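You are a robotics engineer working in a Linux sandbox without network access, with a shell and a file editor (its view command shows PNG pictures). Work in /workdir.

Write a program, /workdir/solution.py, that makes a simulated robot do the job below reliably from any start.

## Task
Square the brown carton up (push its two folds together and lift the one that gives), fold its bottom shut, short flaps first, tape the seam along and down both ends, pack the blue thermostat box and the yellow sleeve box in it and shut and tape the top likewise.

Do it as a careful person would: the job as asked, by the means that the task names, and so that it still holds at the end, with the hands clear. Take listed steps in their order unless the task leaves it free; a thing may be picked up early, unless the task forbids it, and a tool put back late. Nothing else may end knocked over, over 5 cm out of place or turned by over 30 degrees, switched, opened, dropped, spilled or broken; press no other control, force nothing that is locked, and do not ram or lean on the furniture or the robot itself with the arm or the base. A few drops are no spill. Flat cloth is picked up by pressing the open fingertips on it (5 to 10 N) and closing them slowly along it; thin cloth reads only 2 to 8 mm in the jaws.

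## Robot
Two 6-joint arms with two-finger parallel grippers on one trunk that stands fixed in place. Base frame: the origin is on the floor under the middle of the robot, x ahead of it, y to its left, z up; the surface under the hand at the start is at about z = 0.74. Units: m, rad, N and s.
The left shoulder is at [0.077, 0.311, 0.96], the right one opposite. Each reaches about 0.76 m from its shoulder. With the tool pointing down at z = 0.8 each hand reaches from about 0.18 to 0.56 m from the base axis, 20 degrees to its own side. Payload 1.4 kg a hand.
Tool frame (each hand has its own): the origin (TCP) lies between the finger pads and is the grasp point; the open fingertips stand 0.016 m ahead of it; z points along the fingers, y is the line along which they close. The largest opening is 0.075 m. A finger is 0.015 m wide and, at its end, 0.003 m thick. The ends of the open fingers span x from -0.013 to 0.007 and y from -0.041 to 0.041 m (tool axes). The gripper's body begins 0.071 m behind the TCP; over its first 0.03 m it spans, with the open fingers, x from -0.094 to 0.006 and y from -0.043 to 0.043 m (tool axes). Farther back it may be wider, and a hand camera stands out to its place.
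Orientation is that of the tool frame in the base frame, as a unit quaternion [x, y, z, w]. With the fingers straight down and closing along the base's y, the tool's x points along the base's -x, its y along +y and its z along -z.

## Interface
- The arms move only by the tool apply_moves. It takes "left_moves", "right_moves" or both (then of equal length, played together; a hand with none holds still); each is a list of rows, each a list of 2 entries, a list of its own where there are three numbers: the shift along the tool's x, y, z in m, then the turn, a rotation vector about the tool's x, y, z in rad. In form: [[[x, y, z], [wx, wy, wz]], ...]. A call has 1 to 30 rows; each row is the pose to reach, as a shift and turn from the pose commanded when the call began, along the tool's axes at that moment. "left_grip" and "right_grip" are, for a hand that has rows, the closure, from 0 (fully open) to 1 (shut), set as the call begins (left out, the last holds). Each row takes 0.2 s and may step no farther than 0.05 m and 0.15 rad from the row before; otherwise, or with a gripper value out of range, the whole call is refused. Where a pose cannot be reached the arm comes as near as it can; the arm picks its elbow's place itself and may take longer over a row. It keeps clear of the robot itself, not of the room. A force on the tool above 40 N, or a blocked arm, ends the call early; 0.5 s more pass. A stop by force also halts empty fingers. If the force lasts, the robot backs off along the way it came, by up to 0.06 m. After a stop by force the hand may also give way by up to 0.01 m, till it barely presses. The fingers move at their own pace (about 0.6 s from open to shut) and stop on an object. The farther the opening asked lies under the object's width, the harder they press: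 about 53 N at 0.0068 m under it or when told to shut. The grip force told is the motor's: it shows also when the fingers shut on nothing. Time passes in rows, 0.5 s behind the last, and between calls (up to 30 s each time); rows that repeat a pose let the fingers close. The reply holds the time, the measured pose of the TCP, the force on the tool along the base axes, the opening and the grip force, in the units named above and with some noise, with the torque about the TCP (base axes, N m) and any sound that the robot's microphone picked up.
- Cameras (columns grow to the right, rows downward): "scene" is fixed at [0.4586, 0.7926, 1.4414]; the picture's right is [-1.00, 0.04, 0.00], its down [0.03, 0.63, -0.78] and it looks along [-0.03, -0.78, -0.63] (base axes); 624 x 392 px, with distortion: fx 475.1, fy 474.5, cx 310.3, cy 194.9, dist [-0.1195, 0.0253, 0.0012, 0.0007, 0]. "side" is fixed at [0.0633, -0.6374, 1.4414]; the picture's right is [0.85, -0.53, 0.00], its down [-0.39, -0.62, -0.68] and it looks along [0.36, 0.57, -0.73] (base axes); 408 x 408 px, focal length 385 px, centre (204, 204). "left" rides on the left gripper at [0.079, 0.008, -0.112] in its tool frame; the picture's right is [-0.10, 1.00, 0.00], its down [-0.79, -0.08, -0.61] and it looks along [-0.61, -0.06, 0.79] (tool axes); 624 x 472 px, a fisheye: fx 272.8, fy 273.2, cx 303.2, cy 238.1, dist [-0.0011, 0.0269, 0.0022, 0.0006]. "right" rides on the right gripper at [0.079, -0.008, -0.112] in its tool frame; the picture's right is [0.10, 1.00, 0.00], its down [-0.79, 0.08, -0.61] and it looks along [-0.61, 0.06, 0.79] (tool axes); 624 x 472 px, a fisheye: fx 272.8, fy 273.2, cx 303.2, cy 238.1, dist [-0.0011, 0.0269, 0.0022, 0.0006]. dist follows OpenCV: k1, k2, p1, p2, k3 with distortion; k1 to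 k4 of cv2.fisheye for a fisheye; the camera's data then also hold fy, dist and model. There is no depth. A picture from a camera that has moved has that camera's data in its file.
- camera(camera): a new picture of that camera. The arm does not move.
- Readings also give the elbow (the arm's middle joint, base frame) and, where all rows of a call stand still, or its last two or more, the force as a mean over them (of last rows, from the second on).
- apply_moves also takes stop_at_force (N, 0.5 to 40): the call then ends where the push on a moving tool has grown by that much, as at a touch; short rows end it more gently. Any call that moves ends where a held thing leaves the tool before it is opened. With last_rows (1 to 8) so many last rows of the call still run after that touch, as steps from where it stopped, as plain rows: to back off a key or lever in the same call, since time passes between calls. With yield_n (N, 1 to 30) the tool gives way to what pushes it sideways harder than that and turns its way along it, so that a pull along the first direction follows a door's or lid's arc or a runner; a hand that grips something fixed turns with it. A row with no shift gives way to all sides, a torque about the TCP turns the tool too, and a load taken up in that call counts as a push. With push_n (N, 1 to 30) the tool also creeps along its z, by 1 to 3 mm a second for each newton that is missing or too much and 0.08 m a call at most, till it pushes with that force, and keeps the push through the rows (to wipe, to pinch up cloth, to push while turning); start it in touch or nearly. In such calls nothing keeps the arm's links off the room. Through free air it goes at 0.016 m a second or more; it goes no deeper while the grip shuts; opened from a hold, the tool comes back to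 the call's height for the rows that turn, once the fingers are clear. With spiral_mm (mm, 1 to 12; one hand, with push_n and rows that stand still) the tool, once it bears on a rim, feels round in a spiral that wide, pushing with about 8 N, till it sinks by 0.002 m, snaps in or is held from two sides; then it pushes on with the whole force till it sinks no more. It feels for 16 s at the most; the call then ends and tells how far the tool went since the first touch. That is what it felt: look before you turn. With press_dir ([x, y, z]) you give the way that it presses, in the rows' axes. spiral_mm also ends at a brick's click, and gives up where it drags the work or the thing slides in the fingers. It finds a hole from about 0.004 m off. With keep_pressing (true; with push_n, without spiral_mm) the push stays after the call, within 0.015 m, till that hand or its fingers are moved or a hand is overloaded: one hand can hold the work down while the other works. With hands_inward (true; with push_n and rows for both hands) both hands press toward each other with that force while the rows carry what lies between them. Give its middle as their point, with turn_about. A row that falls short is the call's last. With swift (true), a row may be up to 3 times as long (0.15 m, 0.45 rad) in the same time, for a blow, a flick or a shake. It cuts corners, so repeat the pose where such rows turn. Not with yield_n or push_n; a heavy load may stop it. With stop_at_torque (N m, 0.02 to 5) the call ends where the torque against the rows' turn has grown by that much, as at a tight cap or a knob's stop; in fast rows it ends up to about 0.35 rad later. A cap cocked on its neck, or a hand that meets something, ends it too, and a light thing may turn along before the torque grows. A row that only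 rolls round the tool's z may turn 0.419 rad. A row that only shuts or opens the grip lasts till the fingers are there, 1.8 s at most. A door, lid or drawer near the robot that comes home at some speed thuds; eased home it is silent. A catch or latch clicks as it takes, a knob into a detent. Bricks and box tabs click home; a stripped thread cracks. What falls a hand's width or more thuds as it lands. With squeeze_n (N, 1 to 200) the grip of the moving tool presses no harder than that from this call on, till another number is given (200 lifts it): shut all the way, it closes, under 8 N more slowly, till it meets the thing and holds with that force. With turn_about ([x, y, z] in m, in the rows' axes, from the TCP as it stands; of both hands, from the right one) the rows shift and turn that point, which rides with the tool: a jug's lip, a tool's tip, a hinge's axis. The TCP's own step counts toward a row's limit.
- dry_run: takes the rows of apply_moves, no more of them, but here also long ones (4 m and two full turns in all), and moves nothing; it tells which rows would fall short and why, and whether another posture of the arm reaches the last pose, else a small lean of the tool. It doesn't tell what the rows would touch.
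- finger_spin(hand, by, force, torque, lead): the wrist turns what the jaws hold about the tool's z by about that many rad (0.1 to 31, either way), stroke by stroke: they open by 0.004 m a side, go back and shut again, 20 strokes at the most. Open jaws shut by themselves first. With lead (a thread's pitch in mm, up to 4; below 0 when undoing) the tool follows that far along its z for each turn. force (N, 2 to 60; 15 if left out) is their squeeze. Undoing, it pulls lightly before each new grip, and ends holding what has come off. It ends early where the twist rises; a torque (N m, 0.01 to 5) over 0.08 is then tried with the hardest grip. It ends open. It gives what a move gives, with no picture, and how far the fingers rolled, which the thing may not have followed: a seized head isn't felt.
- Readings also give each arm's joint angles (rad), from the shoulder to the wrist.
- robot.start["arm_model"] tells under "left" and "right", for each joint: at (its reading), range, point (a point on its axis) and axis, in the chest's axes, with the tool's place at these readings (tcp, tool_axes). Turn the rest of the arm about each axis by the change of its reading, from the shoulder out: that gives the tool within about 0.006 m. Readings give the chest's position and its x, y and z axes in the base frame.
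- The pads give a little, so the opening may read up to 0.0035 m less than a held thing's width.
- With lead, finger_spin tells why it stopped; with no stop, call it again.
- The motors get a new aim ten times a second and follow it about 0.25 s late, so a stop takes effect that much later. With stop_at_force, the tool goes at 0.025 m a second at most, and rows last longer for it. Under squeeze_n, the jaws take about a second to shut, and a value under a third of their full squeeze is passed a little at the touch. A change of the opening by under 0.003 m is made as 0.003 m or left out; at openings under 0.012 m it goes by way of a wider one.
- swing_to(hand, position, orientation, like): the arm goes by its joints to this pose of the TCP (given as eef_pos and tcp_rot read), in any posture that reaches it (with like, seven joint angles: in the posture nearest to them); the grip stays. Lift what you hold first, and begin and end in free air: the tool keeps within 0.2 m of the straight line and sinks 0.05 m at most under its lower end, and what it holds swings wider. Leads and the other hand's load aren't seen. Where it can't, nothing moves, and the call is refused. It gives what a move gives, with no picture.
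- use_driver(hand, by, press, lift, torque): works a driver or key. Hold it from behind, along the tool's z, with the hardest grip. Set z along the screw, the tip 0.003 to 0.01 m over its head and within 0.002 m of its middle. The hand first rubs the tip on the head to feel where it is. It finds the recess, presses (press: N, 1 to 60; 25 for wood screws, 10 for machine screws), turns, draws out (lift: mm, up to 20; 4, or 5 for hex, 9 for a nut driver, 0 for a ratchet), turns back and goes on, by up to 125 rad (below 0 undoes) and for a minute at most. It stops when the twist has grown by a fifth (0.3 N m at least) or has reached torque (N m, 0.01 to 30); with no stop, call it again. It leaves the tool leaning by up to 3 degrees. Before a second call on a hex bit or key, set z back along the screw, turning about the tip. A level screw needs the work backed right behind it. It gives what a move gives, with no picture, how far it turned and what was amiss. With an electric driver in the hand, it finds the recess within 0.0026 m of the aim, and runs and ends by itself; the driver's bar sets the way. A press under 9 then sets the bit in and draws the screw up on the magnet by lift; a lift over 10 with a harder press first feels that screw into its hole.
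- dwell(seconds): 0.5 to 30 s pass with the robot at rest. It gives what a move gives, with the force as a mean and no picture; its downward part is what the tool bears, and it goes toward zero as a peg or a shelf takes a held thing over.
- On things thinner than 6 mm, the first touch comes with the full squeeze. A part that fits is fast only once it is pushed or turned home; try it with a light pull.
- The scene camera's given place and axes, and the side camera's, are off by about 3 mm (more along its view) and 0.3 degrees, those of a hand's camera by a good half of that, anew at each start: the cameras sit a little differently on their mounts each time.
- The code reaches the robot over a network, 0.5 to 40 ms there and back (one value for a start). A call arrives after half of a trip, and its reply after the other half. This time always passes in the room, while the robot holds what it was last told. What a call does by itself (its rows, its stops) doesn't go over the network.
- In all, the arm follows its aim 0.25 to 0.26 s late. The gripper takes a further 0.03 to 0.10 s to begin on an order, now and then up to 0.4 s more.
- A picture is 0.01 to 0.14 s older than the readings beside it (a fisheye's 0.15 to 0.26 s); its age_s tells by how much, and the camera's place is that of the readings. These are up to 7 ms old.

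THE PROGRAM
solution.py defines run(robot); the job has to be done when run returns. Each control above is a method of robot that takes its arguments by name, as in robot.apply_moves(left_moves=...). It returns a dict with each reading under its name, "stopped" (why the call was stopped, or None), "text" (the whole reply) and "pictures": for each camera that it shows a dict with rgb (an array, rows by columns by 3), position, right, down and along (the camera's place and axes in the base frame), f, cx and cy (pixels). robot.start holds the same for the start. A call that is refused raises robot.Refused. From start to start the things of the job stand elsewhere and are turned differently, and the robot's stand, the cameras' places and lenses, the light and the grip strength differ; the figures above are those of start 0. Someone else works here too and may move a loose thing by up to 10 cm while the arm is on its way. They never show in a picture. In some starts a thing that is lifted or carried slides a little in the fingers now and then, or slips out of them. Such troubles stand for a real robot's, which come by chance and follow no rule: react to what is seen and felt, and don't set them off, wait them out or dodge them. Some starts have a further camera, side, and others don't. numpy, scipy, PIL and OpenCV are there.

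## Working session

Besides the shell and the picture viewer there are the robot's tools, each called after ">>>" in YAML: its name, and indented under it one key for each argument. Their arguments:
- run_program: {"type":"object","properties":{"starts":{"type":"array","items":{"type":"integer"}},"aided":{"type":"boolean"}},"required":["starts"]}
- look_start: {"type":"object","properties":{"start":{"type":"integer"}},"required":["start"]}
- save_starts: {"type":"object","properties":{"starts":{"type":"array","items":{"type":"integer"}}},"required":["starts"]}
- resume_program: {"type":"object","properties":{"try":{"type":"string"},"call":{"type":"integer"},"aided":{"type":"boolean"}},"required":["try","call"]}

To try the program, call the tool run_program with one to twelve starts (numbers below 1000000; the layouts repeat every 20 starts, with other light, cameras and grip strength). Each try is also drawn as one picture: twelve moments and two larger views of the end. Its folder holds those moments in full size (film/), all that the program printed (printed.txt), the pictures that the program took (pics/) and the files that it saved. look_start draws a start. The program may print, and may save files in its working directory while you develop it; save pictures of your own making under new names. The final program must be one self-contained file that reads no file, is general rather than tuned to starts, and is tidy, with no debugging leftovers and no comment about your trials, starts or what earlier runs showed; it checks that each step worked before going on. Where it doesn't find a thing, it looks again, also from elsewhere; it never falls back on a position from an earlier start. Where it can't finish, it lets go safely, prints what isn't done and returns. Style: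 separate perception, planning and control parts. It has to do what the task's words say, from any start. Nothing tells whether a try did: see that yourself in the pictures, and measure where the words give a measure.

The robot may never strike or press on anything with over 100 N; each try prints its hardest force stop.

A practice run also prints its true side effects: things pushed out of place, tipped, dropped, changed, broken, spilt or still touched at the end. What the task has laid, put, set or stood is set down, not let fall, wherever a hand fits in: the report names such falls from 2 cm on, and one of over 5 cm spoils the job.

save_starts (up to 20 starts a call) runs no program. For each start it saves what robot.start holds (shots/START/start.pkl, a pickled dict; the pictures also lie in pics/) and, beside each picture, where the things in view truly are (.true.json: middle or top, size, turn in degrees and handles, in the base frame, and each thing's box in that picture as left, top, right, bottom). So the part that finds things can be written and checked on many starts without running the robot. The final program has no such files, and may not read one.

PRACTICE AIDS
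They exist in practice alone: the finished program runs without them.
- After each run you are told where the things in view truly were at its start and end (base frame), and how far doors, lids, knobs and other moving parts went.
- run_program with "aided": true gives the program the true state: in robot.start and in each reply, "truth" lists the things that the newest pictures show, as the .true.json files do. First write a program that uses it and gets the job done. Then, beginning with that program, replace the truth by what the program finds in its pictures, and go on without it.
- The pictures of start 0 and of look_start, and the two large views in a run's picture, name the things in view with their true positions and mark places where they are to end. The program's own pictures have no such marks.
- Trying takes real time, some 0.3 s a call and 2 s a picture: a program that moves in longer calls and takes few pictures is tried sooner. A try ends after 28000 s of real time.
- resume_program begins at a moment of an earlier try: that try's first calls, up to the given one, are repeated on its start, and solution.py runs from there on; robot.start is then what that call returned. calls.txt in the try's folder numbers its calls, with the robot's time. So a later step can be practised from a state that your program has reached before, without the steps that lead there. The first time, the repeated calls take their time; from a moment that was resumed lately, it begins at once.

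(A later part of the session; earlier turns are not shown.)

```bash
cd /workdir && cat src/j_tape.py src/y_run.py src/z_dev.py dev/build.sh
```

```text
# ---------------------------------------------------------------------------------------------
# The job: tape
# ---------------------------------------------------------------------------------------------

GUN_WEIGHT, GUN_CENTRE = 5.0, np.array([0.018, 0, 0.029])
GUN_IN_HAND = {"x": 0.008, "y": 0.002, "z": 0.005, "yaw": 2, "pitch": 8, "roll": 2}
# The gun is moved with the camera toward its handle's end, and used with the camera toward its nose.
MOVING_GRASP = Pose([-0.064, HANDLE[1], 0.026], frame(heading(0, 62), -X))
WORKING_GRASP = Pose([-0.064, HANDLE[1], 0.024], frame(heading(0, 76), X))


def grasp_ease(cell, base, grasp):
    pose = base @ grasp
    return ease(cell.rooms("tape gun", opening=OPEN), {"right": [pose, pose.backed(0.07)]})


def grip_gun(cell, grasp):
    body = cell.body
    gun = cell.approach("tape gun", PLACE, lambda g: {"right": (g.base @ grasp).backed(0.07)}, 0)
    cell.gun_home = cell.gun_home or gun.base
    pose = gun.base @ grasp
    body.move(step=0.015, rest=2, right=[pose.backed(0.03), pose])
    body.grip(["right"], 1, rows=6)
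    if abs(body.opening["right"] - 0.021) > 0.006:
        raise Trouble("the tape gun's handle is not between the fingers")
    held = cell.held["right"] = cell.things.pop("tape gun").but(origin=Pose()).at(grasp.inv())
    body.carried["right"] = [(GUN_WEIGHT, held.base @ GUN_CENTRE)]
    return gun.base


def set_gun_down(cell, place):
    """Lowers the gun from just above a place, and lets go."""
    body = cell.body
    held = feel_and_look(cell, "right", GUN_IN_HAND)
    pose = place @ held.base.inv()
    body.move(step=0.006, rest=2, right=[pose.raised(0.012), pose])
    body.carried["right"] = []
    body.move(step=0.006, right=[pose])
    let_go(cell, "right")
    body.move(step=0.02, rest=2, right=[pose.backed(0.07)])
    return cell.look("tape gun", hands=("right",))


def move_gun(cell, place):
    start = grip_gun(cell, MOVING_GRASP)
    way = [start.toward(place, share).raised(0.014) @ MOVING_GRASP for share in np.linspace(0, 1, 4)]
    cell.body.move(step=0.012, turn=4, rest=2, right=way)
    return set_gun_down(cell, place)


def lay_gun_ready(cell):
    """Turns the gun on the table until the hand can take it the way that it is used."""
    for _ in range(3):
        gun = cell.look("tape gun", hands=("right",))
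        if grasp_ease(cell, gun.base, WORKING_GRASP) > 0.01:
            return
        spots = sorted(product(np.arange(0.36, 0.5, 0.03), np.arange(-0.64, -0.5, 0.03), (35, 45, 55)),
                       key=lambda s: np.hypot(s[0] - gun.x, s[1] - gun.y) + 0.001 * s[2])
        spot = choose(spots, lambda s: min(grasp_ease(cell, on_table(*s), grasp)
                                           for grasp in (MOVING_GRASP, WORKING_GRASP)), "turn the tape gun")
        move_gun(cell, on_table(*spot))
    raise Trouble("the tape gun does not lie so that it can be used")


def put_gun_back(cell):
    for _ in range(3):
        if cell.gun_home is None:
            return
        distance, angle = cell.things["tape gun"].base.apart(cell.gun_home)
        if distance < 0.015 and angle < 10:
            return
        move_gun(cell, cell.gun_home)
    raise Trouble("the tape gun is not back in its place")


# The roller's path, as (along the seam, above the rim, lean of the gun, push along, push down).
END, TOP, DEPTH = LENGTH / 2 + CARD + 0.012, CARD / 2 + 0.012, 0.06
WAITING = (-END - 0.04, 0.02, 10, 0, 0)
ONTO_FIRST_END = [(-END - 0.025, -DEPTH, 10, 0, 0), (-END, -DEPTH, 10, 0, 0), (-END, -DEPTH, 10, 5, 0)]
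UP_FIRST_END = [(-END, -0.005, 10, 5, 0)]
FIRST_HALF = [(-END, 0.01, 10, 3, 0), (-0.113, 0.024, 10, 2, 0), (-0.097, 0.024, 10, 0, 0),
              (-0.092, TOP, 10, 1, 4), (-0.04, TOP, 0, 1, 4), (0, TOP, -5, 1, 4)]
SECOND_HALF = [(0.04, TOP, 15, 0, 4), (0.095, TOP, 52, 0, 4), (0.105, TOP, 52, 0, 3),
               (0.117, TOP, 52, 0, 0), (END + 0.005, 0.006, 52, 0, 0), (END + 0.003, -0.005, 52, 0, 0),
               (END, -0.008, 52, -4, 0), (END, -DEPTH, 52, -4, 0)]
CUTTING = [(END, -DEPTH, 33, -4, 0)]
LEAVING = [(END + 0.02, -0.04, 33, 0, 0), (END + 0.02, 0.04, 20, 0, 0), (0.05, 0.05, 10, 0, 0),
           (-END - 0.04, 0.05, 10, 0, 0)]
NOSE_DOWN = np.array([[0, 0, -1.0], [0, -1, 0], [-1, 0, 0]])


def roller_way(carton, held, path):
    """The right hand's poses that take the roller of the gun it holds along a path."""
    rim, way = carton.rim, []
    for y, z, lean, along, down in path:
        R, roller = rim.R @ rx(-lean) @ NOSE_DOWN, rim @ [0, y, z]
        pose = Pose(roller - R @ ROLLER, R) @ held.base.inv()
        way.append(Press(pose, rim.R @ [0, along, -down], roller))
    return way


def holding(carton, height, force=0.0):
    """The left fingers' sloping edge across the seam, ahead of the roller."""
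    R, point = carton.rim.R @ frame(heading(-160, 56), Z), carton.rim @ [0, 0.06, height]
    return Press(Pose(point - R @ (BAR_TIP + BAR_HEEL) / 2, R), -force * Z, point)


def keeping(carton, height, force=0.0):
    """The left fingertip on the far flap, beside the roller's path."""
    R = carton.rim.R @ frame(heading(-168, 58), Z) @ rz(-29)
    return pressing(carton.rim @ [0.056, 0.072, height], R, -force * Z)


def taping_ease(cell, carton):
    held = Gun(origin=Pose()).at(WORKING_GRASP.inv())
    rooms = {"left": cell.room("left", ["carton"], 0.0, alone=True),
             "right": cell.room("right", ["carton"], 0.022, held, alone=True)}
    first = roller_way(carton, held, [WAITING, ONTO_FIRST_END[0], FIRST_HALF[-1]])
    last = roller_way(carton, held, [*SECOND_HALF[:2], SECOND_HALF[4], SECOND_HALF[-1], *CUTTING])
    left = [holding(carton, 0.075)] + [holding(carton, 0)] * 2 + [keeping(carton, 0)] * len(last)
    return ease(rooms, {"left": left, "right": first + last})


def taping_place(cell, pitch):
    carton = cell.things["carton"].but(near=44.0, far=44.0)
    rooms = cell.rooms("carton")

    def rate(spot):
        there = carton.at(on_table(*spot))
        if drawn_back(cell, there).x < there.x:
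            return -1
        leaving = [near_flap_grip(there, 44, pitch, back=back) for back in (0, 0.06)]
        return min(taping_ease(cell, there), ease(rooms, {"left": leaving}))

    spots = product(np.arange(0.4, 0.33, -0.015), np.arange(-0.18, -0.03, 0.02), range(30, 51, 4))
    return on_table(*choose(spots, rate, "tape the carton", 0.03))


def hold_flaps_shut(cell):
    body = cell.body
    doubts = {**free_measures(cell.things["carton"]), "left": 0.1, "right": 0.1}
    cell.view("right", cell.things["carton"].rim.p, cell.things["carton"].rim @ [-0.03, -0.27, 0.13])
    carton = cell.approach("carton", doubts, lambda c: {"left": holding(c, 0.085)}, 1, HANDS)
    way = [holding(carton, *stage) for stage in ((0.065, 0), (0.05, 2), (0.035, 6), (0.02, 10), (0.002, 14))]
    body.move(step=0.008, rest=3, left=way)
    cell.engaged.add("left")
    cell.things["carton"] = carton.but(near=90.0, far=90.0)
    return cell.look("carton", {**doubts, "near": 4, "far": 4})


def lay_tape(cell, carton):
    """Rolls the tape up one end, along the seam and down the other end, and cuts it there."""
    body = cell.body
    cell.travel("right", roller_way(carton, cell.held["right"], [WAITING])[0])
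    held = feel_and_look(cell, "right", GUN_IN_HAND)

    def roll(path, step=0.005, rest=0):
        body.heard = ""
        body.move(step=step, turn=3, rest=rest, right=roller_way(carton, held, path))
        tell_gun(carton, path[-1]) #dev
        return body.heard

    roll([WAITING] + ONTO_FIRST_END[:1], 0.015)
    roll(ONTO_FIRST_END[1:], rest=3)
    if "rip" not in roll(UP_FIRST_END):
        raise Trouble("the tape does not catch on the carton")
    roll(FIRST_HALF, 0.006)
    body.move(step=0.012, rest=2, left=[holding(carton, 0.002), holding(carton, 0.025), keeping(carton, 0.025),
                                        keeping(carton, 0.003), keeping(carton, 0.003, 10)])
    roll(SECOND_HALF[:2]) #dev
    roll(SECOND_HALF[2:])
    if "snap" not in roll(CUTTING, rest=3):
        raise Trouble("the tape has not been cut")
    body.move(step=0.015, right=roller_way(carton, held, LEAVING[:1]))
    body.move(step=0.015, left=[keeping(carton, 0.003), keeping(carton, 0.05).shifted(0.02 * carton.rim.R[:, 0])])
    cell.engaged.discard("left")
    body.move(step=0.02, right=roller_way(carton, held, LEAVING[1:]))


def tape_seam(cell):
    lay_gun_ready(cell)
    carton = hold_flaps_shut(cell)
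    place = grip_gun(cell, WORKING_GRASP)
    cell.body.move(step=0.015, right=[place.raised(0.06) @ WORKING_GRASP])
    lay_tape(cell, carton)
    cell.travel("right", place.raised(0.05) @ cell.held["right"].base.inv())
    set_gun_down(cell, place)


# ---------------------------------------------------------------------------------------------
# The job: packing
# ---------------------------------------------------------------------------------------------

def pack_box(cell, name):
    """Sets a box down in the middle of the carton, on the one before. The hand is as long as the
    carton, so it goes in upright and along the seam."""
    body, floor = cell.body, 2 * CARD + len(cell.packed) * BOX_SIZE[2]

    def plan(box):
        rooms = cell.rooms(name, opening=OPEN)
        return choose(box_grasps((0,), (0,), (0,)), lambda g: ease(rooms, {
            "left": [box.base @ box_grasp(*g)]}), f"take the {name}")

    def inside(carton, height, tilt=0):
        return carton.base @ Pose([0, -0.008, height], rz(-90) @ ry(-tilt) @ DOWN)

    pick_box(cell, "left", name, plan)
    carton = cell.approach("carton", UPRIGHT, lambda c: {"left": inside(c, 0.245, 15)}, None, HANDS)
    held = feel_and_look(cell, "left", IN_HAND)
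    lowest = held.blocks()[0].corners()[:, 2].max()
    way = [inside(carton, 0.245, 15), inside(carton, 0.15), inside(carton, floor + lowest + 0.001)]
    body.move(step=0.012, rest=3, left=way)
    tell('in') #dev
    let_go(cell, "left", 0.12)
    body.move(step=0.015, rest=2, left=way[1::-1])
    tell('out', 'left'); log(_D['truth'][name]) #dev
    cell.things.pop(name)
    cell.packed.append(name)


def pack(cell):
    middle = cell.things["carton"].rim.p
    cell.view("right", middle, middle + [0, -0.3, 0.22])
    for name in BOXES:
        if name not in cell.packed:
            pack_box(cell, name)


def clear_hands(cell):
    cell.rest(*HANDS)


STEPS = [survey, calibrate, find_things, clear_the_table, slide_into_place, square_up,
         stand_bottom_up, crease_short_flaps, fold_flaps, tape_seam, turn_over, stand_upright, pack, fold_flaps,
         tape_seam, put_gun_back, clear_hands]


def run(robot):
    cell = Cell(robot)
    for step in STEPS:
        step(cell)


# ---- development harness
import pickle as _pk, time as _time, traceback as _tb, os as _os
np.set_printoptions(precision=3, suppress=True, linewidth=170, legacy='1.25')
_LOG = open('log.txt', 'w'); _D = dict(k=0, truth={}, fresh=set(), t0=_time.time(), nfit=0, clock=0)
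def log(*a): print(*[round(x, 3) if isinstance(x, float) else x for x in a], file=_LOG, flush=True)
class _Robot:
    def __init__(s, r): s._r = r; s.Refused = r.Refused; s.start = r.start; _note(r.start)
    def __getattr__(s, name):
        def call(**a):
            _D['k'] += 1; r = getattr(s._r, name)(**a)
            if name != 'camera': _D['fresh'] = set(); _D['clock'] = r.get('clock', 0)
            else: r['pictures'][a['camera']]['call'] = _D['k']
            _note(r); return r
        return call
def _note(r):
    for t in r.get('truth') or []:
        n = t['name'].replace('brown carton ', ''); _D['truth'][n] = t; _D['fresh'].add(n)
def log_move(body, rows, r):
    o = f" [{_D['k']}] t={r.get('clock', 0):.0f}"
    for h in rows:
        a, m = body.aims[h], body.readings[h]
        o += f" {h[0]} {body.pose(h).p} e{np.round((m.p - a.p) * 1e3)} {a.apart(m)[1]:.1f}d F{np.round(r[h + '_wrist_force'])} w{body.opening[h]:.3f}"
    log(o)
    extra = [l for l in r['text'].split('\n') if l and not l.startswith(('clock', 'left_', 'right_', 'chest', 'left joints', 'right joints'))]
    if extra: log('   TEXT', str(extra)[:200])
def _true(thing):
    T, F = _D['truth'], _D['fresh']
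    if thing.name != 'carton':
        n = 'red tape gun' if thing.name == 'tape gun' else thing.name
        if n not in F: return ''
        t = T[n]; c = thing.base @ (Z * t['size'][2] / 2); o = f"err {np.round((c - t['centre']) * 1e3)} yaw {wrap(thing.base.yaw - t['yaw'], 180):.1f} tilt {t['tilt']}"
        if 'handles' in t: o += f" handle {np.round((thing.base @ [-.0933, -.017, .029] - t['handles'][0]) * 1e3)}"
        return o
    W = {k: w.p for k, (_, w) in thing.walls().items()}; o = ''
    for n in ('brown carton', 'back wall', 'left wall', 'right wall'):
        if n in F:
            c = np.array(T[n]['centre']); k = min(W, key=lambda k: np.linalg.norm(W[k] - c)); o += f" {k[0]}{np.round((W[k] - c) * 1e3).astype(int)}"
    return o + ' | ' + ' '.join('%s=%.0f' % (''.join(w[0] for w in k.split()), T[k]['now']) for k in sorted(F) if 'now' in T[k] and (abs(T[k]['now']) > 4 and k not in ('back wall', 'right wall')))
def tell(tag='', cam='scene'):
    if 'mock' in _os.getcwd(): return
    _D['robot'].camera(camera=cam); T, F = _D['truth'], _D['fresh']; c = T.get('brown carton', {}) if 'brown carton' in F else {}
    log(f"T [{_D['k']}] {tag}", c.get('centre'), c.get('yaw'), c.get('tilt'), ' '.join('%s=%.0f' % (''.join(w[0] for w in k.split()), T[k]['now']) for k in sorted(F) if 'now' in T[k] and (abs(T[k]['now']) > 2.5 and k not in ('back wall',))))
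def tell_gun(carton, stage):
    if 'mock' in _os.getcwd(): return
    tell(stage); T = _D['truth']; t = T['red tape gun']
    if 'red tape gun' not in _D['fresh']: return
    c = np.array(t['centre']); d = c - t['handles'][0]; Q = Q0 = carton.rim.R @ rx(-stage[2]) @ NOSE_DOWN
    for _ in range(3): Q = from_rotvec(np.cross(unit(Q @ [.0933, .017, 0]), unit(d))) @ Q
    w = [np.array(T[k]['centre']) for k in ('left wall', 'right wall')]; m = carton.rim.inv() @ np.mean(w, axis=0)
    log('   roller', np.round((carton.rim.inv() @ (c + Q @ [.1415, -.05, 0])) * 1e3), 'tilt', np.round(carton.rim.R.T @ to_rotvec(Q @ Q0.T) / DEG, 1), 'carton', np.round((m + Z * HEIGHT / 2) * 1e3))
def log_fit(fit):
    t = fit.thing; _D['nfit'] += 1
    log(f"# [{_D['k']}] fit{_D['nfit']} {t.name[:6]} q={fit.quality:.2f}", ' '.join(f"{p.name[:2]}{m}/{s}" for p, m, s in zip(fit.pictures, fit.match, fit.seen)),
        ' '.join(f"{k}={getattr(t, k):.3f}" if k in 'xyz' else f"{k}={getattr(t, k):.0f}" for k in fit.names), f"sd{max(fit.errors.get('x', 0), fit.errors.get('y', 0)) * 1e3:.1f}", _true(t))
    pics = [dict(name=p.name, data={k: v for k, v in p.data.items() if k != 'rgb'}, camera=p.camera, doubt=p.doubt, spheres=p.spheres, screens=p.screens, usable=np.packbits(p.usable > .5)) for p in fit.pictures]
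    _dump(dict(thing=t, guess=fit.guess, doubts=dict(zip(fit.names, fit.scale)), pics=pics, cameras=fit.cameras, truth={k: _D['truth'][k] for k in _D['fresh']}), 'fit%d.pkl' % _D['nfit'])
class _P(_pk.Pickler):
    def persistent_id(s, o):
        if isinstance(o, _Robot): return 'robot'
        if isinstance(o, type) and globals().get(o.__name__) is o and o.__module__ == Pose.__module__: return o.__name__
        if o is IDEAL['left']: return 'left'
        if o is IDEAL['right']: return 'right'
class _U(_pk.Unpickler):
    def persistent_load(s, n): return _D.get('robot') if n == 'robot' else IDEAL[n] if n in IDEAL else globals()[n]
def _dump(o, f):
    with open(f, 'wb') as h: _P(h).dump(o)
def run(robot):
    robot = _D['robot'] = _Robot(robot); first = 0
    if RESUME:
        r = robot._r.dwell(seconds=0.5); q = np.delete(r['left_joint angles'] + r['right_joint angles'], [2, 9]); first = RESUME[1]
        cell, _D['k'], _D['truth'] = min((_U(open('/workdir/runs/%s/step%d.pkl' % (d, first), 'rb')).load() for d in RESUME[0]),
                                         key=lambda c: np.abs(np.r_[c[0].body.q['left'], c[0].body.q['right']] - q).sum()); _D['k'] += 1
        cell.__dict__ = {**Cell(_pk.load(open('/workdir/shots/0/start.pkl', 'rb')) and type('R', (), dict(start=_pk.load(open('/workdir/shots/0/start.pkl', 'rb'))))).__dict__, **cell.__dict__}
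    else: cell = Cell(robot)
    for i, step in enumerate(STEPS + [None]):
        if i < first: continue
        _dump((cell, _D['k'], _D['truth']), 'step%d.pkl' % i)
        log(f"== step {i} {getattr(step, '__name__', 'end')} at call {_D['k']} t={_D['clock']:.0f} real={_time.time() - _D['t0']:.0f}")
        if step is None or i == LAST: break
        try: do_step(cell, step) if 'do_step' in globals() else step(cell)
        except Exception as e:
            log('!!', repr(e), '' if isinstance(e, Trouble) else _tb.format_exc()); print('failed in', step.__name__, repr(e)[:100]); break
    if 'mock' not in _os.getcwd():
        for c in ('scene', 'left', 'right'): robot.camera(camera=c)
#!/bin/bash
# build.sh [last step or -] [step rundirs...]  -> development build (resumes at that step in whichever run matches)
cd /workdir; L=${1:--}; [ "$L" = - ] && L=None; S=$2; shift; shift
( cat src/[a-z]_*.py; echo "LAST=$L"; if [ -n "$S" ]; then echo "RESUME=('$*'.split(),$S)"; for d in $*; do echo $d $(grep "== step $S " runs/$d/log.txt) >&2; done; else echo "RESUME=None"; fi ) > solution.py
```

```bash
cd /workdir && cat src/c_see.py; W=220 dev/lg 054_start19 8
```

```text
# ---------------------------------------------------------------------------------------------
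# Perception
# ---------------------------------------------------------------------------------------------

def ramp(value, low, high):
    return np.clip((value - low) / (high - low), 0, 1)


def smooth(image, sigma):
    return cv2.GaussianBlur(image, (0, 0), sigma)


def lookup(image, uv):
    """An image's values at pixel positions (..., 2), interpolated; 0 outside of it."""
    flat = np.asarray(uv, np.float32).reshape(-1, 2)
    count = len(flat)
    flat = np.pad(flat, ((0, -count % 256 + 256), (0, 0))).reshape(-1, 256, 2)
    values = cv2.remap(image, flat, None, cv2.INTER_LINEAR)
    return values.ravel()[:count].reshape(np.shape(uv)[:-1])


def cast(origin, rays, blocks):
    """How far each ray runs to the first block; infinity where it meets none."""
    reach = np.full(rays.shape[:-1], np.inf)
    for block in blocks:
        local = rays @ block.pose.R + 1e-12
        middle = ((block.pose.p - origin) @ block.pose.R) / local
        half = block.half / np.abs(local)
        enter, leave = (middle - half).max(axis=-1), (middle + half).min(axis=-1)
        reach = np.where((enter < leave) & (enter > 0), np.minimum(reach, enter), reach)
    return reach


FINGER_HULL = np.array([
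    (x, y, z) for x, thickness, z in ((0.007, 0.003, 0.016), (-0.01, 0.003, 0.016),
                                      (0.007, 0.02, -0.03), (0.007, 0.032, -0.06),
                                      (0.007, 0.032, -0.075), (-0.094, 0.032, -0.055))
    for y in (0, thickness)])
HOUSING_HULL = np.array([(x, y, z) for x in (0.012, -0.094) for y in (-0.05, 0.05)
                         for z in (-0.066, -0.11, -0.2)])


class Picture:
    """A picture with its lens, the camera's pose and how well that is known (m, degrees).

    'spheres' (centres, radii) and 'screens' (blocks) are what may stand in the way of the view.
    """

    def __init__(self, name, data, camera, doubt, spheres):
        self.name, self.camera, self.doubt = name, camera, doubt
        self.spheres, self.screens = spheres, []
        self.data = data #dev
        self.fisheye = data.get("model") == "fisheye"
        self.focal = np.array([data["f"], data.get("fy") or data["f"]], float)
        self.middle = np.array([data["cx"], data["cy"]], float)
        self.dist = np.zeros(5) if data.get("dist") is None else np.array(data["dist"], float)
        self.rgb = smooth(np.asarray(data["rgb"], np.float32), 0.6)
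        rows, columns = np.indices(self.rgb.shape[:2])
        self.usable = np.ones(rows.shape, np.float32)
        if self.fisheye:
            self.usable[np.hypot(columns - self.middle[0], rows - self.middle[1]) > 305] = 0
        self.maps = {}
        self._balance()

    def _balance(self):
        """Colour as warmth (red over blue) and greenness, both nought for the picture's greys."""
        r, g, b = np.log(np.moveaxis(self.rgb, -1, 0) + 4)
        warm, green = r - b, g - (r + b) / 2
        self.light = self.rgb.max(axis=-1)
        grey = (np.abs(warm) < 0.25) & (np.abs(green) < 0.06) & (np.abs(self.light - 140) < 100)
        if grey.sum() > 2000:
            warm, green = warm - np.median(warm[grey]), green - np.median(green[grey])
        self.warm, self.green = warm, green

    def hide(self, points, border=5):
        """Marks the outline round these points as not to be used."""
        outline = cv2.convexHull(self.project(points).round().astype(np.int32))
        cv2.fillConvexPoly(self.usable, outline, 0)
        cv2.polylines(self.usable, [outline], True, 0, 2 * border)

    def hide_gripper(self, tool, opening):
        self.hide(tool @ HOUSING_HULL)
        for side in (1, -1):
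            self.hide(tool @ ((FINGER_HULL + Y * opening / 2) * [1, side, 1]))

    def project(self, points, camera=None):
        camera = camera or self.camera
        x, y, z = np.moveaxis((points - camera.p) @ camera.R, -1, 0)
        k = self.dist
        if self.fisheye:
            radius = np.hypot(x, y) + 1e-12
            angle = np.minimum(np.arctan2(radius, z), 1.6)
            scale = angle * np.polyval([*k[3::-1], 1], angle ** 2) / radius
            return self.middle + self.focal * np.stack([x * scale, y * scale], axis=-1)
        x, y = x / np.maximum(z, 1e-3), y / np.maximum(z, 1e-3)
        return self.middle + self.focal * self._distort(np.stack([x, y], axis=-1))

    def _distort(self, xy):
        k, (x, y) = self.dist, np.moveaxis(xy, -1, 0)
        r2 = np.minimum(x * x + y * y, 1.2)
        gain = 1 + r2 * (k[0] + r2 * (k[1] + r2 * k[4]))
        return np.stack([x * gain + 2 * k[2] * x * y + k[3] * (r2 + 2 * x * x),
                         y * gain + k[2] * (r2 + 2 * y * y) + 2 * k[3] * x * y], axis=-1)

    def rays(self, uv, camera=None):
        seen = (np.asarray(uv, float) - self.middle) / self.focal
        if self.fisheye:
            angle = radius = np.linalg.norm(seen, axis=-1, keepdims=True) + 1e-12
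            for _ in range(6):
                angle = radius / np.polyval([*self.dist[3::-1], 1], angle ** 2)
            local = np.concatenate([seen / radius * np.sin(angle), np.cos(angle)], axis=-1)
        else:
            xy = seen
            for _ in range(8):
                xy = xy + seen - self._distort(xy)
            local = unit(np.concatenate([xy, np.ones_like(xy[..., :1])], axis=-1))
        return local @ (camera or self.camera).R.T

    def clear_view(self, points, camera=None):
        """Whether these points are in the picture with nothing before them."""
        camera = camera or self.camera
        distance = np.linalg.norm(points - camera.p, axis=-1)
        rays = unit(points - camera.p)
        clear = lookup(self.usable, self.project(points, camera)) > 0.99
        clear &= cast(camera.p, rays, [SHELF, MAST] + self.screens) > distance
        centres, radii = self.spheres[0] - camera.p, self.spheres[1] + 0.008
        along = rays @ centres.T
        hit = ((centres ** 2).sum(axis=-1) - along ** 2 < radii ** 2) & (along > 0)
        return clear & ~(hit & (along < distance[..., None] + radii)).any(axis=-1)

    def on_level(self, uv, height):
        """Where the rays through these pixels meet a level plane, 2 m away at the most."""
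        rays = self.rays(uv)
        drop = np.maximum(self.camera.p[2] - height, 0.05)
        return self.camera.p + rays * np.minimum(drop / np.maximum(-rays[..., 2], 1e-3), 2)[..., None]

    def evidence(self, colour):
        """For each pixel 1 if it has the colour, -1 if not, 0 if it shows something known."""
        rows, columns = np.indices(self.usable.shape)[:, 2::4, 2::4]
        clear = self.clear_view(self.on_level(np.stack([columns, rows], axis=-1), TABLE))
        return (2 * self.map(colour) - 1) * cv2.resize(np.float32(clear), self.usable.shape[::-1])

    def map(self, colour):
        """For each pixel, how much it looks like this colour, from 0 to 1."""
        if colour not in self.maps:
            self.maps[colour] = COLOURS[colour](self).astype(np.float32)
        return self.maps[colour]


def card_colour(p):
    return ramp(p.warm, 0.17, 0.37) * ramp(np.abs(p.green - 0.045), 0.2, 0.12)


def red_colour(p):
    return ramp(-p.green, 0.1, 0.26) * ramp(p.warm, 0.15, 0.3)


def tape_colour(p):
    return ramp(p.warm, 0.66, 0.86) * ramp(p.green, 0.0, 0.07)


def filled(colour):
    """A colour map with the white labels inside its patches filled in."""
    mask = cv2.dilate((colour > 0.5).astype(np.uint8), np.ones((3, 3)))
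    hulls = np.zeros_like(mask)
    for contour in cv2.findContours(mask, cv2.RETR_EXTERNAL, cv2.CHAIN_APPROX_SIMPLE)[0]:
        cv2.fillConvexPoly(hulls, cv2.convexHull(contour), 1)
    return np.maximum(colour, cv2.erode(hulls, np.ones((3, 3))))


def blue_colour(p):
    return filled(ramp(-p.warm, 0.18, 0.45) * ramp(np.abs(p.green), 0.25, 0.15) * (p.light > 30))


def yellow_colour(p):
    return filled(ramp(p.warm, 0.18, 0.45) * ramp(p.green / np.maximum(p.warm, 0.3), 0.2, 0.27))


COLOURS = {"card": card_colour, "red": red_colour, "tape": tape_colour, "blue": blue_colour,
           "yellow": yellow_colour}
EDGE_SPACING = 7.0


def outline(picture, camera, blocks):
    """Samples of the blocks' common outline: block numbers, points in the blocks' own frames,
    and the directions, square to the line of sight, that lead out of the outline."""
    numbers, spots, outward = [], [], []
    for number, block in enumerate(blocks):
        eye = block.pose.inv() @ camera.p
        for axis in range(3):
            i, j = (axis + 1) % 3, (axis + 2) % 3
            for a, b in ((1, 1), (1, -1), (-1, 1), (-1, -1)):
                if (a * eye[i] > block.half[i]) == (b * eye[j] > block.half[j]):
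                    continue
                middle, along = np.zeros(3), np.eye(3)[axis]
                middle[[i, j]] = a * block.half[i], b * block.half[j]
                ends = unit([middle - eye + along * block.half[axis] * s for s in (1, -1)])
                count = int(np.linalg.norm(ends[0] - ends[1]) * picture.focal[0] / EDGE_SPACING)
                normal = unit(np.cross(along, middle - eye))
                normal = block.pose.R @ normal * np.sign(normal @ middle)
                for share in (np.arange(count) + 0.5) / max(count, 1):
                    numbers.append(number)
                    spots.append(middle + along * block.half[axis] * (2 * share - 1))
                    outward.append(normal)
    numbers, spots = np.array(numbers, int), np.reshape(spots, (-1, 3))
    outward = np.reshape(outward, (-1, 3))
    points = place_spots(blocks, numbers, spots)
    keep = picture.clear_view(points, camera)
    for pixels in (0.2, 3.0):
        beside = unit(points - camera.p) + outward * pixels / picture.focal[0]
        keep &= np.isinf(cast(camera.p, beside, blocks))
    return numbers[keep], spots[keep], outward[keep]


def place_spots(blocks, numbers, spots):
    origins = np.array([block.pose.p for block in blocks])[numbers]
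    rotations = np.array([block.pose.R for block in blocks])[numbers]
    return origins + np.einsum("nij,nj->ni", rotations, spots)


def find_edges(picture, camera, colour, points, outward, reach):
    """Looks along the outward directions for where the colour ends. Returns the normals, in the
    camera's frame, of the planes of sight through the edges, and which of them were found."""
    depth = 4
    steps = np.arange(-reach - depth, reach + depth + 1) / picture.focal[0]
    sight = unit(points - camera.p)
    uv = picture.project(camera.p + sight[:, None] + outward[:, None] * steps[:, None], camera)
    profile, usable = lookup(picture.map(colour), uv), lookup(picture.usable, uv) > 0.99
    windows = np.lib.stride_tricks.sliding_window_view(profile, 2 * depth + 1, axis=1)
    whole = np.lib.stride_tricks.sliding_window_view(usable, 2 * depth + 1, axis=1).all(axis=-1)
    drop = (windows[..., :depth].mean(axis=-1) - windows[..., depth + 1:].mean(axis=-1)) * whole
    offsets = np.arange(-reach, reach + 1)
    best = np.argmax(drop - 0.25 * np.abs(offsets) / reach, axis=1)
    rows = np.arange(len(best))
    window = windows[rows, best]
    inner, outer = window[:, :2].mean(axis=1), window[:, -2:].mean(axis=1)
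    share = np.clip((window - outer[:, None]) / np.maximum(inner - outer, 0.2)[:, None], 0, 1)
    angle = (offsets[best] + share.sum(axis=1) - depth - 0.5) / picture.focal[0]
    return unit(outward - sight * angle[:, None]) @ camera.R, drop[rows, best] > 0.5


class Fit:
    """Fits a thing's outline to pictures. 'doubts' names the measures that may change, and by how
    much; each camera may shift within its own doubt.

    Afterward: thing, cameras, errors (of the measures), for each picture the edge samples that are
    'seen' and that 'match' an edge of the thing's colour, and the 'quality', their ratio over all.
    """

    EDGE_NOISE = 2.5
    further_doubts = ()

    def __init__(self, thing, doubts, pictures, reaches=(16, 10, 6, 4)):
        self.guess, self.names, self.pictures = thing, list(doubts), pictures
        self.scale = np.concatenate([list(doubts.values()), self.further_doubts]
                                    + [np.repeat(p.doubt, 3) for p in pictures])
        state = np.zeros(len(self.scale))
        for reach in reaches:
            edges = self._measure(state, reach)
            state = self._solve(state, edges, reach)
        self.thing, self.cameras = self._thing(state), self._cameras(state)
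        errors = np.sqrt(np.diag(np.linalg.inv(self.information))) * self.scale
        self.errors = dict(zip(self.names, errors))
        misses = self._misses(self.thing.blocks(), self.cameras, edges)
        self.match = np.array([(np.abs(miss) < 2.5).sum() for miss in misses])
        self.quality = self.match.sum() / max(self.seen.sum(), 1)

    def _thing(self, state):
        return self.guess.but(**{name: getattr(self.guess, name) + change
                                 for name, change in zip(self.names, state * self.scale)})

    def _mounted_cameras(self, further):
        return [picture.camera for picture in self.pictures]

    def _cameras(self, state):
        further, shifts = np.split((state * self.scale)[len(self.names):],
                                   [len(self.further_doubts)])
        return [nudged(camera, shift)
                for camera, shift in zip(self._mounted_cameras(further), shifts.reshape(-1, 6))]

    def _measure(self, state, reach):
        blocks, edges, seen = self._thing(state).blocks(), [], []
        for picture, camera in zip(self.pictures, self._cameras(state)):
            numbers, spots, outward = outline(picture, camera, blocks)
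            points = place_spots(blocks, numbers, spots)
            planes, found = find_edges(picture, camera, self.guess.colour, points, outward, reach)
            edges.append((numbers[found], spots[found], planes[found]))
            seen.append(len(found))
        self.seen = np.array(seen)
        return edges

    def _misses(self, blocks, cameras, edges):
        """For each picture, how many pixels each sample lies off its edge."""
        return [(unit(place_spots(blocks, numbers, spots) - camera.p) @ camera.R * planes).sum(axis=1)
                * picture.focal[0]
                for picture, camera, (numbers, spots, planes) in zip(self.pictures, cameras, edges)]

    def _solve(self, state, edges, reach):
        blocks, cameras = self._thing(state).blocks(), self._cameras(state)
        misses, slopes = np.concatenate(self._misses(blocks, cameras, edges)), []
        for k, varied in enumerate(state + np.eye(len(state)) * 0.01):
            scene = (self._thing(varied).blocks(), cameras) if k < len(self.names) else (
                blocks, self._cameras(varied))
            slopes.append((np.concatenate(self._misses(*scene, edges)) - misses) / 0.01)
        slopes, change = np.array(slopes), np.zeros(len(state))
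        for width in np.geomspace(2 * reach, max(reach / 3, 1.5), 8):
            weights = 1 / (1 + ((misses + change @ slopes) / width) ** 2) ** 2
            weighted = slopes * weights / self.EDGE_NOISE ** 2
            self.information = weighted @ slopes.T + np.eye(len(state))
            change = -np.linalg.solve(self.information, weighted @ misses + state)
        return state + change


class Calibration(Fit):
    """A fit that also finds one arm's errors, from its camera's pictures in several postures.
    Afterward 'arm' is the arm as it truly stands."""

    further_doubts = ARM_DOUBTS

    def __init__(self, hand, thing, doubts, pictures):
        self.hand = hand
        super().__init__(thing, doubts, pictures, (44, 30, 18, 10, 6, 4))

    def _mounted_cameras(self, further):
        self.arm = Arm(self.hand, further)
        return [self.arm.camera(p.joints, p.mount) if p.name == self.hand else p.camera
                for p in self.pictures]


def search(thing, pictures, distance=np.inf, turn=180.0):
    """Finds where on the table, within a distance and a turn of its present place, the thing best
    covers pixels of its colour. Returns it and the share of its probes that agree, per picture."""
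    points, signs = thing.probes()
    maps = [picture.evidence(thing.colour) for picture in pictures]
    rng = np.random.default_rng(0)

    def offsets(yaws):
        return points @ np.swapaxes(rz(yaws), -1, -2) + Z * TABLE

    def allowed(places):
        x, y, yaw = places.T
        return places[(np.hypot(x - thing.x, y - thing.y) <= distance) & (np.abs(x - 0.52) < 0.36)
                      & (np.abs(y + 0.2) < 0.62) & (np.abs(wrap(yaw - thing.yaw)) <= turn)]

    def agreement(places):
        world = offsets(places[:, 2]) + (places * [1, 1, 0])[:, None]
        return np.array([(lookup(evidence, picture.project(world)) * signs).mean(axis=1)
                         for picture, evidence in zip(pictures, maps)])

    places = [np.array([[thing.x, thing.y, thing.yaw]])]
    for picture, evidence in zip(pictures, maps):
        pixels = np.argwhere(evidence > 0.3)[:, ::-1]
        if len(pixels):
            yaws = thing.yaw + rng.uniform(-turn, turn, 8000)
            probes = offsets(yaws)[np.arange(len(yaws)), rng.choice(np.flatnonzero(signs > 0), 8000)]
            spots = picture.on_level(rng.choice(pixels, len(yaws)), probes[:, 2]) - probes
            places.append(allowed(np.column_stack([spots[:, :2], yaws]))[:700])
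    places = np.vstack(places)
    for spread in (1, 0.6, 0.3, 0.15):
        best = places[np.argsort(-agreement(places).sum(axis=0))[:int(60 * spread)]]
        scatter = rng.normal(size=(500, 3)) * spread * [0.015, 0.015, 8]
        places = np.vstack([best, allowed(rng.choice(best, 500) + scatter)])
    scores = agreement(places)
    best = np.argmax(scores.sum(axis=0))
    return thing.but(**dict(zip(("x", "y", "yaw"), places[best]))), scores[:, best]
== step 8 fold_flaps at call 158 t=221 real=33
choose fold the short flaps (90, 12) 0.02
choose fold the near flap (20, 0) 0.023
 [159] t=224 l [0.342 0.007 0.979] e[ 0. -0. -2.] 0.5d F[ 4. -3.  1.] w0.000
 [160] t=229 r [ 0.384 -0.174  0.981] e[ 1. -2. -0.] 0.5d F[-0.  1. -0.] w0.000
# [163] fit3 carton q=0.86 sc36/36 le116/134 ri115/142 x=0.346 y=-0.085 yaw=12 wall=87 sway=0 near=-2 left=55 far=-3 right=53 sd2.0  n[0 1 0] f[ 1 -1 -1] l[ 1  0 -1] r[-1  0 -1] | lbf=54 lw=87 rbf=52
choose fold the short flaps (90, 12) 0.02
choose fold the near flap (20, 0) 0.023
 [164] t=233 l [ 0.345 -0.007  0.933] e[  9. -12.  12.] 4.4d F[-5.  2.  7.] w0.000 r [ 0.377 -0.139  0.929] e[2. 1. 5.] 1.7d F[-0. -2.  6.] w0.000
T [165] short [0.273, -0.095, 0.866] -78.0 90 btf=3 lbf=84 lw=88 rbf=94 rw=88
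 [166] t=236 l [ 0.35  -0.001  0.927] e[ 18. -17.  17.] 7.4d F[ 0. -2. 12.] w0.000 r [ 0.354 -0.051  0.932] e[ 1. -3.  0.] 0.4d F[-1. -1.  1.] w0.000
T [167] slid [0.273, -0.085, 0.867] -81.0 90 btf=8 lbf=90 lw=87 rbf=80 rw=87
 [168] t=240 l [0.329 0.075 0.975] e[ 1. -1. -1.] 0.7d F[ 3. -2.  1.] w0.000 r [ 0.349 -0.043  0.918] e[1. 0. 5.] 0.8d F[-2. -4.  8.] w0.000
T [169] bar [0.269, -0.078, 0.866] -81.0 90 btf=3 lbf=99 lw=87 rbf=99 rw=87
choose fold the short flaps (90, 12) 0.02
choose fold the near flap (20, 0) 0.023
 [170] t=245 l [0.242 0.039 0.987] e[ 0. -1. -0.] 0.8d F[ 3. -1. -1.] w0.075
# [172] fit4 carton q=0.89 sc44/48 le77/88 x=0.347 y=-0.070 yaw=12 wall=86 sway=-1 near=1 left=90 far=-2 right=90 sd3.6  n[ 2 -4 -1] f[1 3 0] l[-6 -2 -1] r[ 7  1 -1] | lbf=99 lw=87 rbf=99
choose fold the short flaps (90, 12) 0.016
choose fold the near flap (20, 0) 0.021
 [173] t=247 l [0.25  0.009 0.968] e[-1.  0. -1.] 0.6d F[-3.  4. -1.] w0.075
 [174] t=250 l [0.251 0.008 0.969] e[-1. -1.  0.] 1.0d F[ 3. -2.  0.] w0.003
 [175] t=252 l [0.283 0.015 0.959] e[-0.  0.  2.] 2.9d F[-3. -1.  2.] w0.003
T [176] near 38 [0.269, -0.077, 0.867] -80.0 90 btf=3 fbf=34 lbf=99 lw=87 rbf=99 rw=87
 [177] t=255 r [ 0.365 -0.105  1.038] e[-1.  1. -1.] 0.5d F[-4.  1. -2.] w0.000
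T [178] bar off [0.27, -0.078, 0.868] -80.0 91 fbf=34 lbf=92 lw=87 rbf=82 rw=87
 [179] t=258 l [0.303 0.019 0.926] e[-0. -0.  3.] 1.7d F[-2.  0.  3.] w0.003
T [180] near down [0.268, -0.077, 0.867] -80.0 90 fbf=80 lbf=89 lw=87 rbf=89 rw=87
 [181] t=260 l [0.288 0.015 0.955] e[ 0. -1.  2.] 1.0d F[ 1. -1.  0.] w0.003
choose fold the far flap (10, 35) 0.022
 [182] t=264 r [ 0.453 -0.061  1.03 ] e[2. 1. 1.] 0.5d F[-6. -2. -3.] w0.000
# [184] fit5 carton q=0.86 sc38/38 ri92/114 x=0.351 y=-0.064 yaw=11 wall=87 sway=1 near=44 left=90 far=-2 right=90 sd2.7  n[ 4  2 -1] f[ 4  1 -2] l[ 4  2 -2] r[ 3  2 -1] | fbf=43 lbf=89 lw=87 rbf=84
choose fold the far flap (10, 45) 0.029
 [185] t=271 r [ 0.392 -0.081  0.916] e[23. 10. 14.] 6.6d F[11. -1. 11.] w0.000
T [186] far down [0.229, -0.074, 0.871] -85.0 92 bbf=15 btf=-3 fbf=47 lbf=88 lw=88 rbf=85 rw=88
 [187] t=275 r [ 0.413 -0.069  1.03 ] e[ 1. -2. -2.] 0.6d F[-5. -1. -2.] w0.000
T [188] far up [0.27, -0.077, 0.867] -80.0 87 fbf=46 lbf=88 lw=88 rbf=85 rw=88
 [189] t=279 r [ 0.273 -0.47   0.998] e[ 3. -0. -2.] 0.4d F[ 3. -2.  1.] w0.000
choose tape the carton (0.33999999999999997, -0.18, 38) 0.002
 [190] t=285 l [ 0.252 -0.128  0.957] e[1. 0. 1.] 0.9d F[0. 1. 3.] w0.003
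 [191] t=287 l [ 0.252 -0.127  0.956] e[ 0.  1. -1.] 0.2d F[-2.  2.  2.] w0.029
 [192] t=288 l [ 0.23  -0.075  0.972] e[ 1. -0.  1.] 0.5d F[ 1. -2. -1.] w0.029
T [193] carried [0.278, -0.218, 0.866] -53.0 90 fbf=38 lbf=88 lw=88 rbf=84 rw=88
== step 9 tape_seam at call 193 t=288 real=145
```

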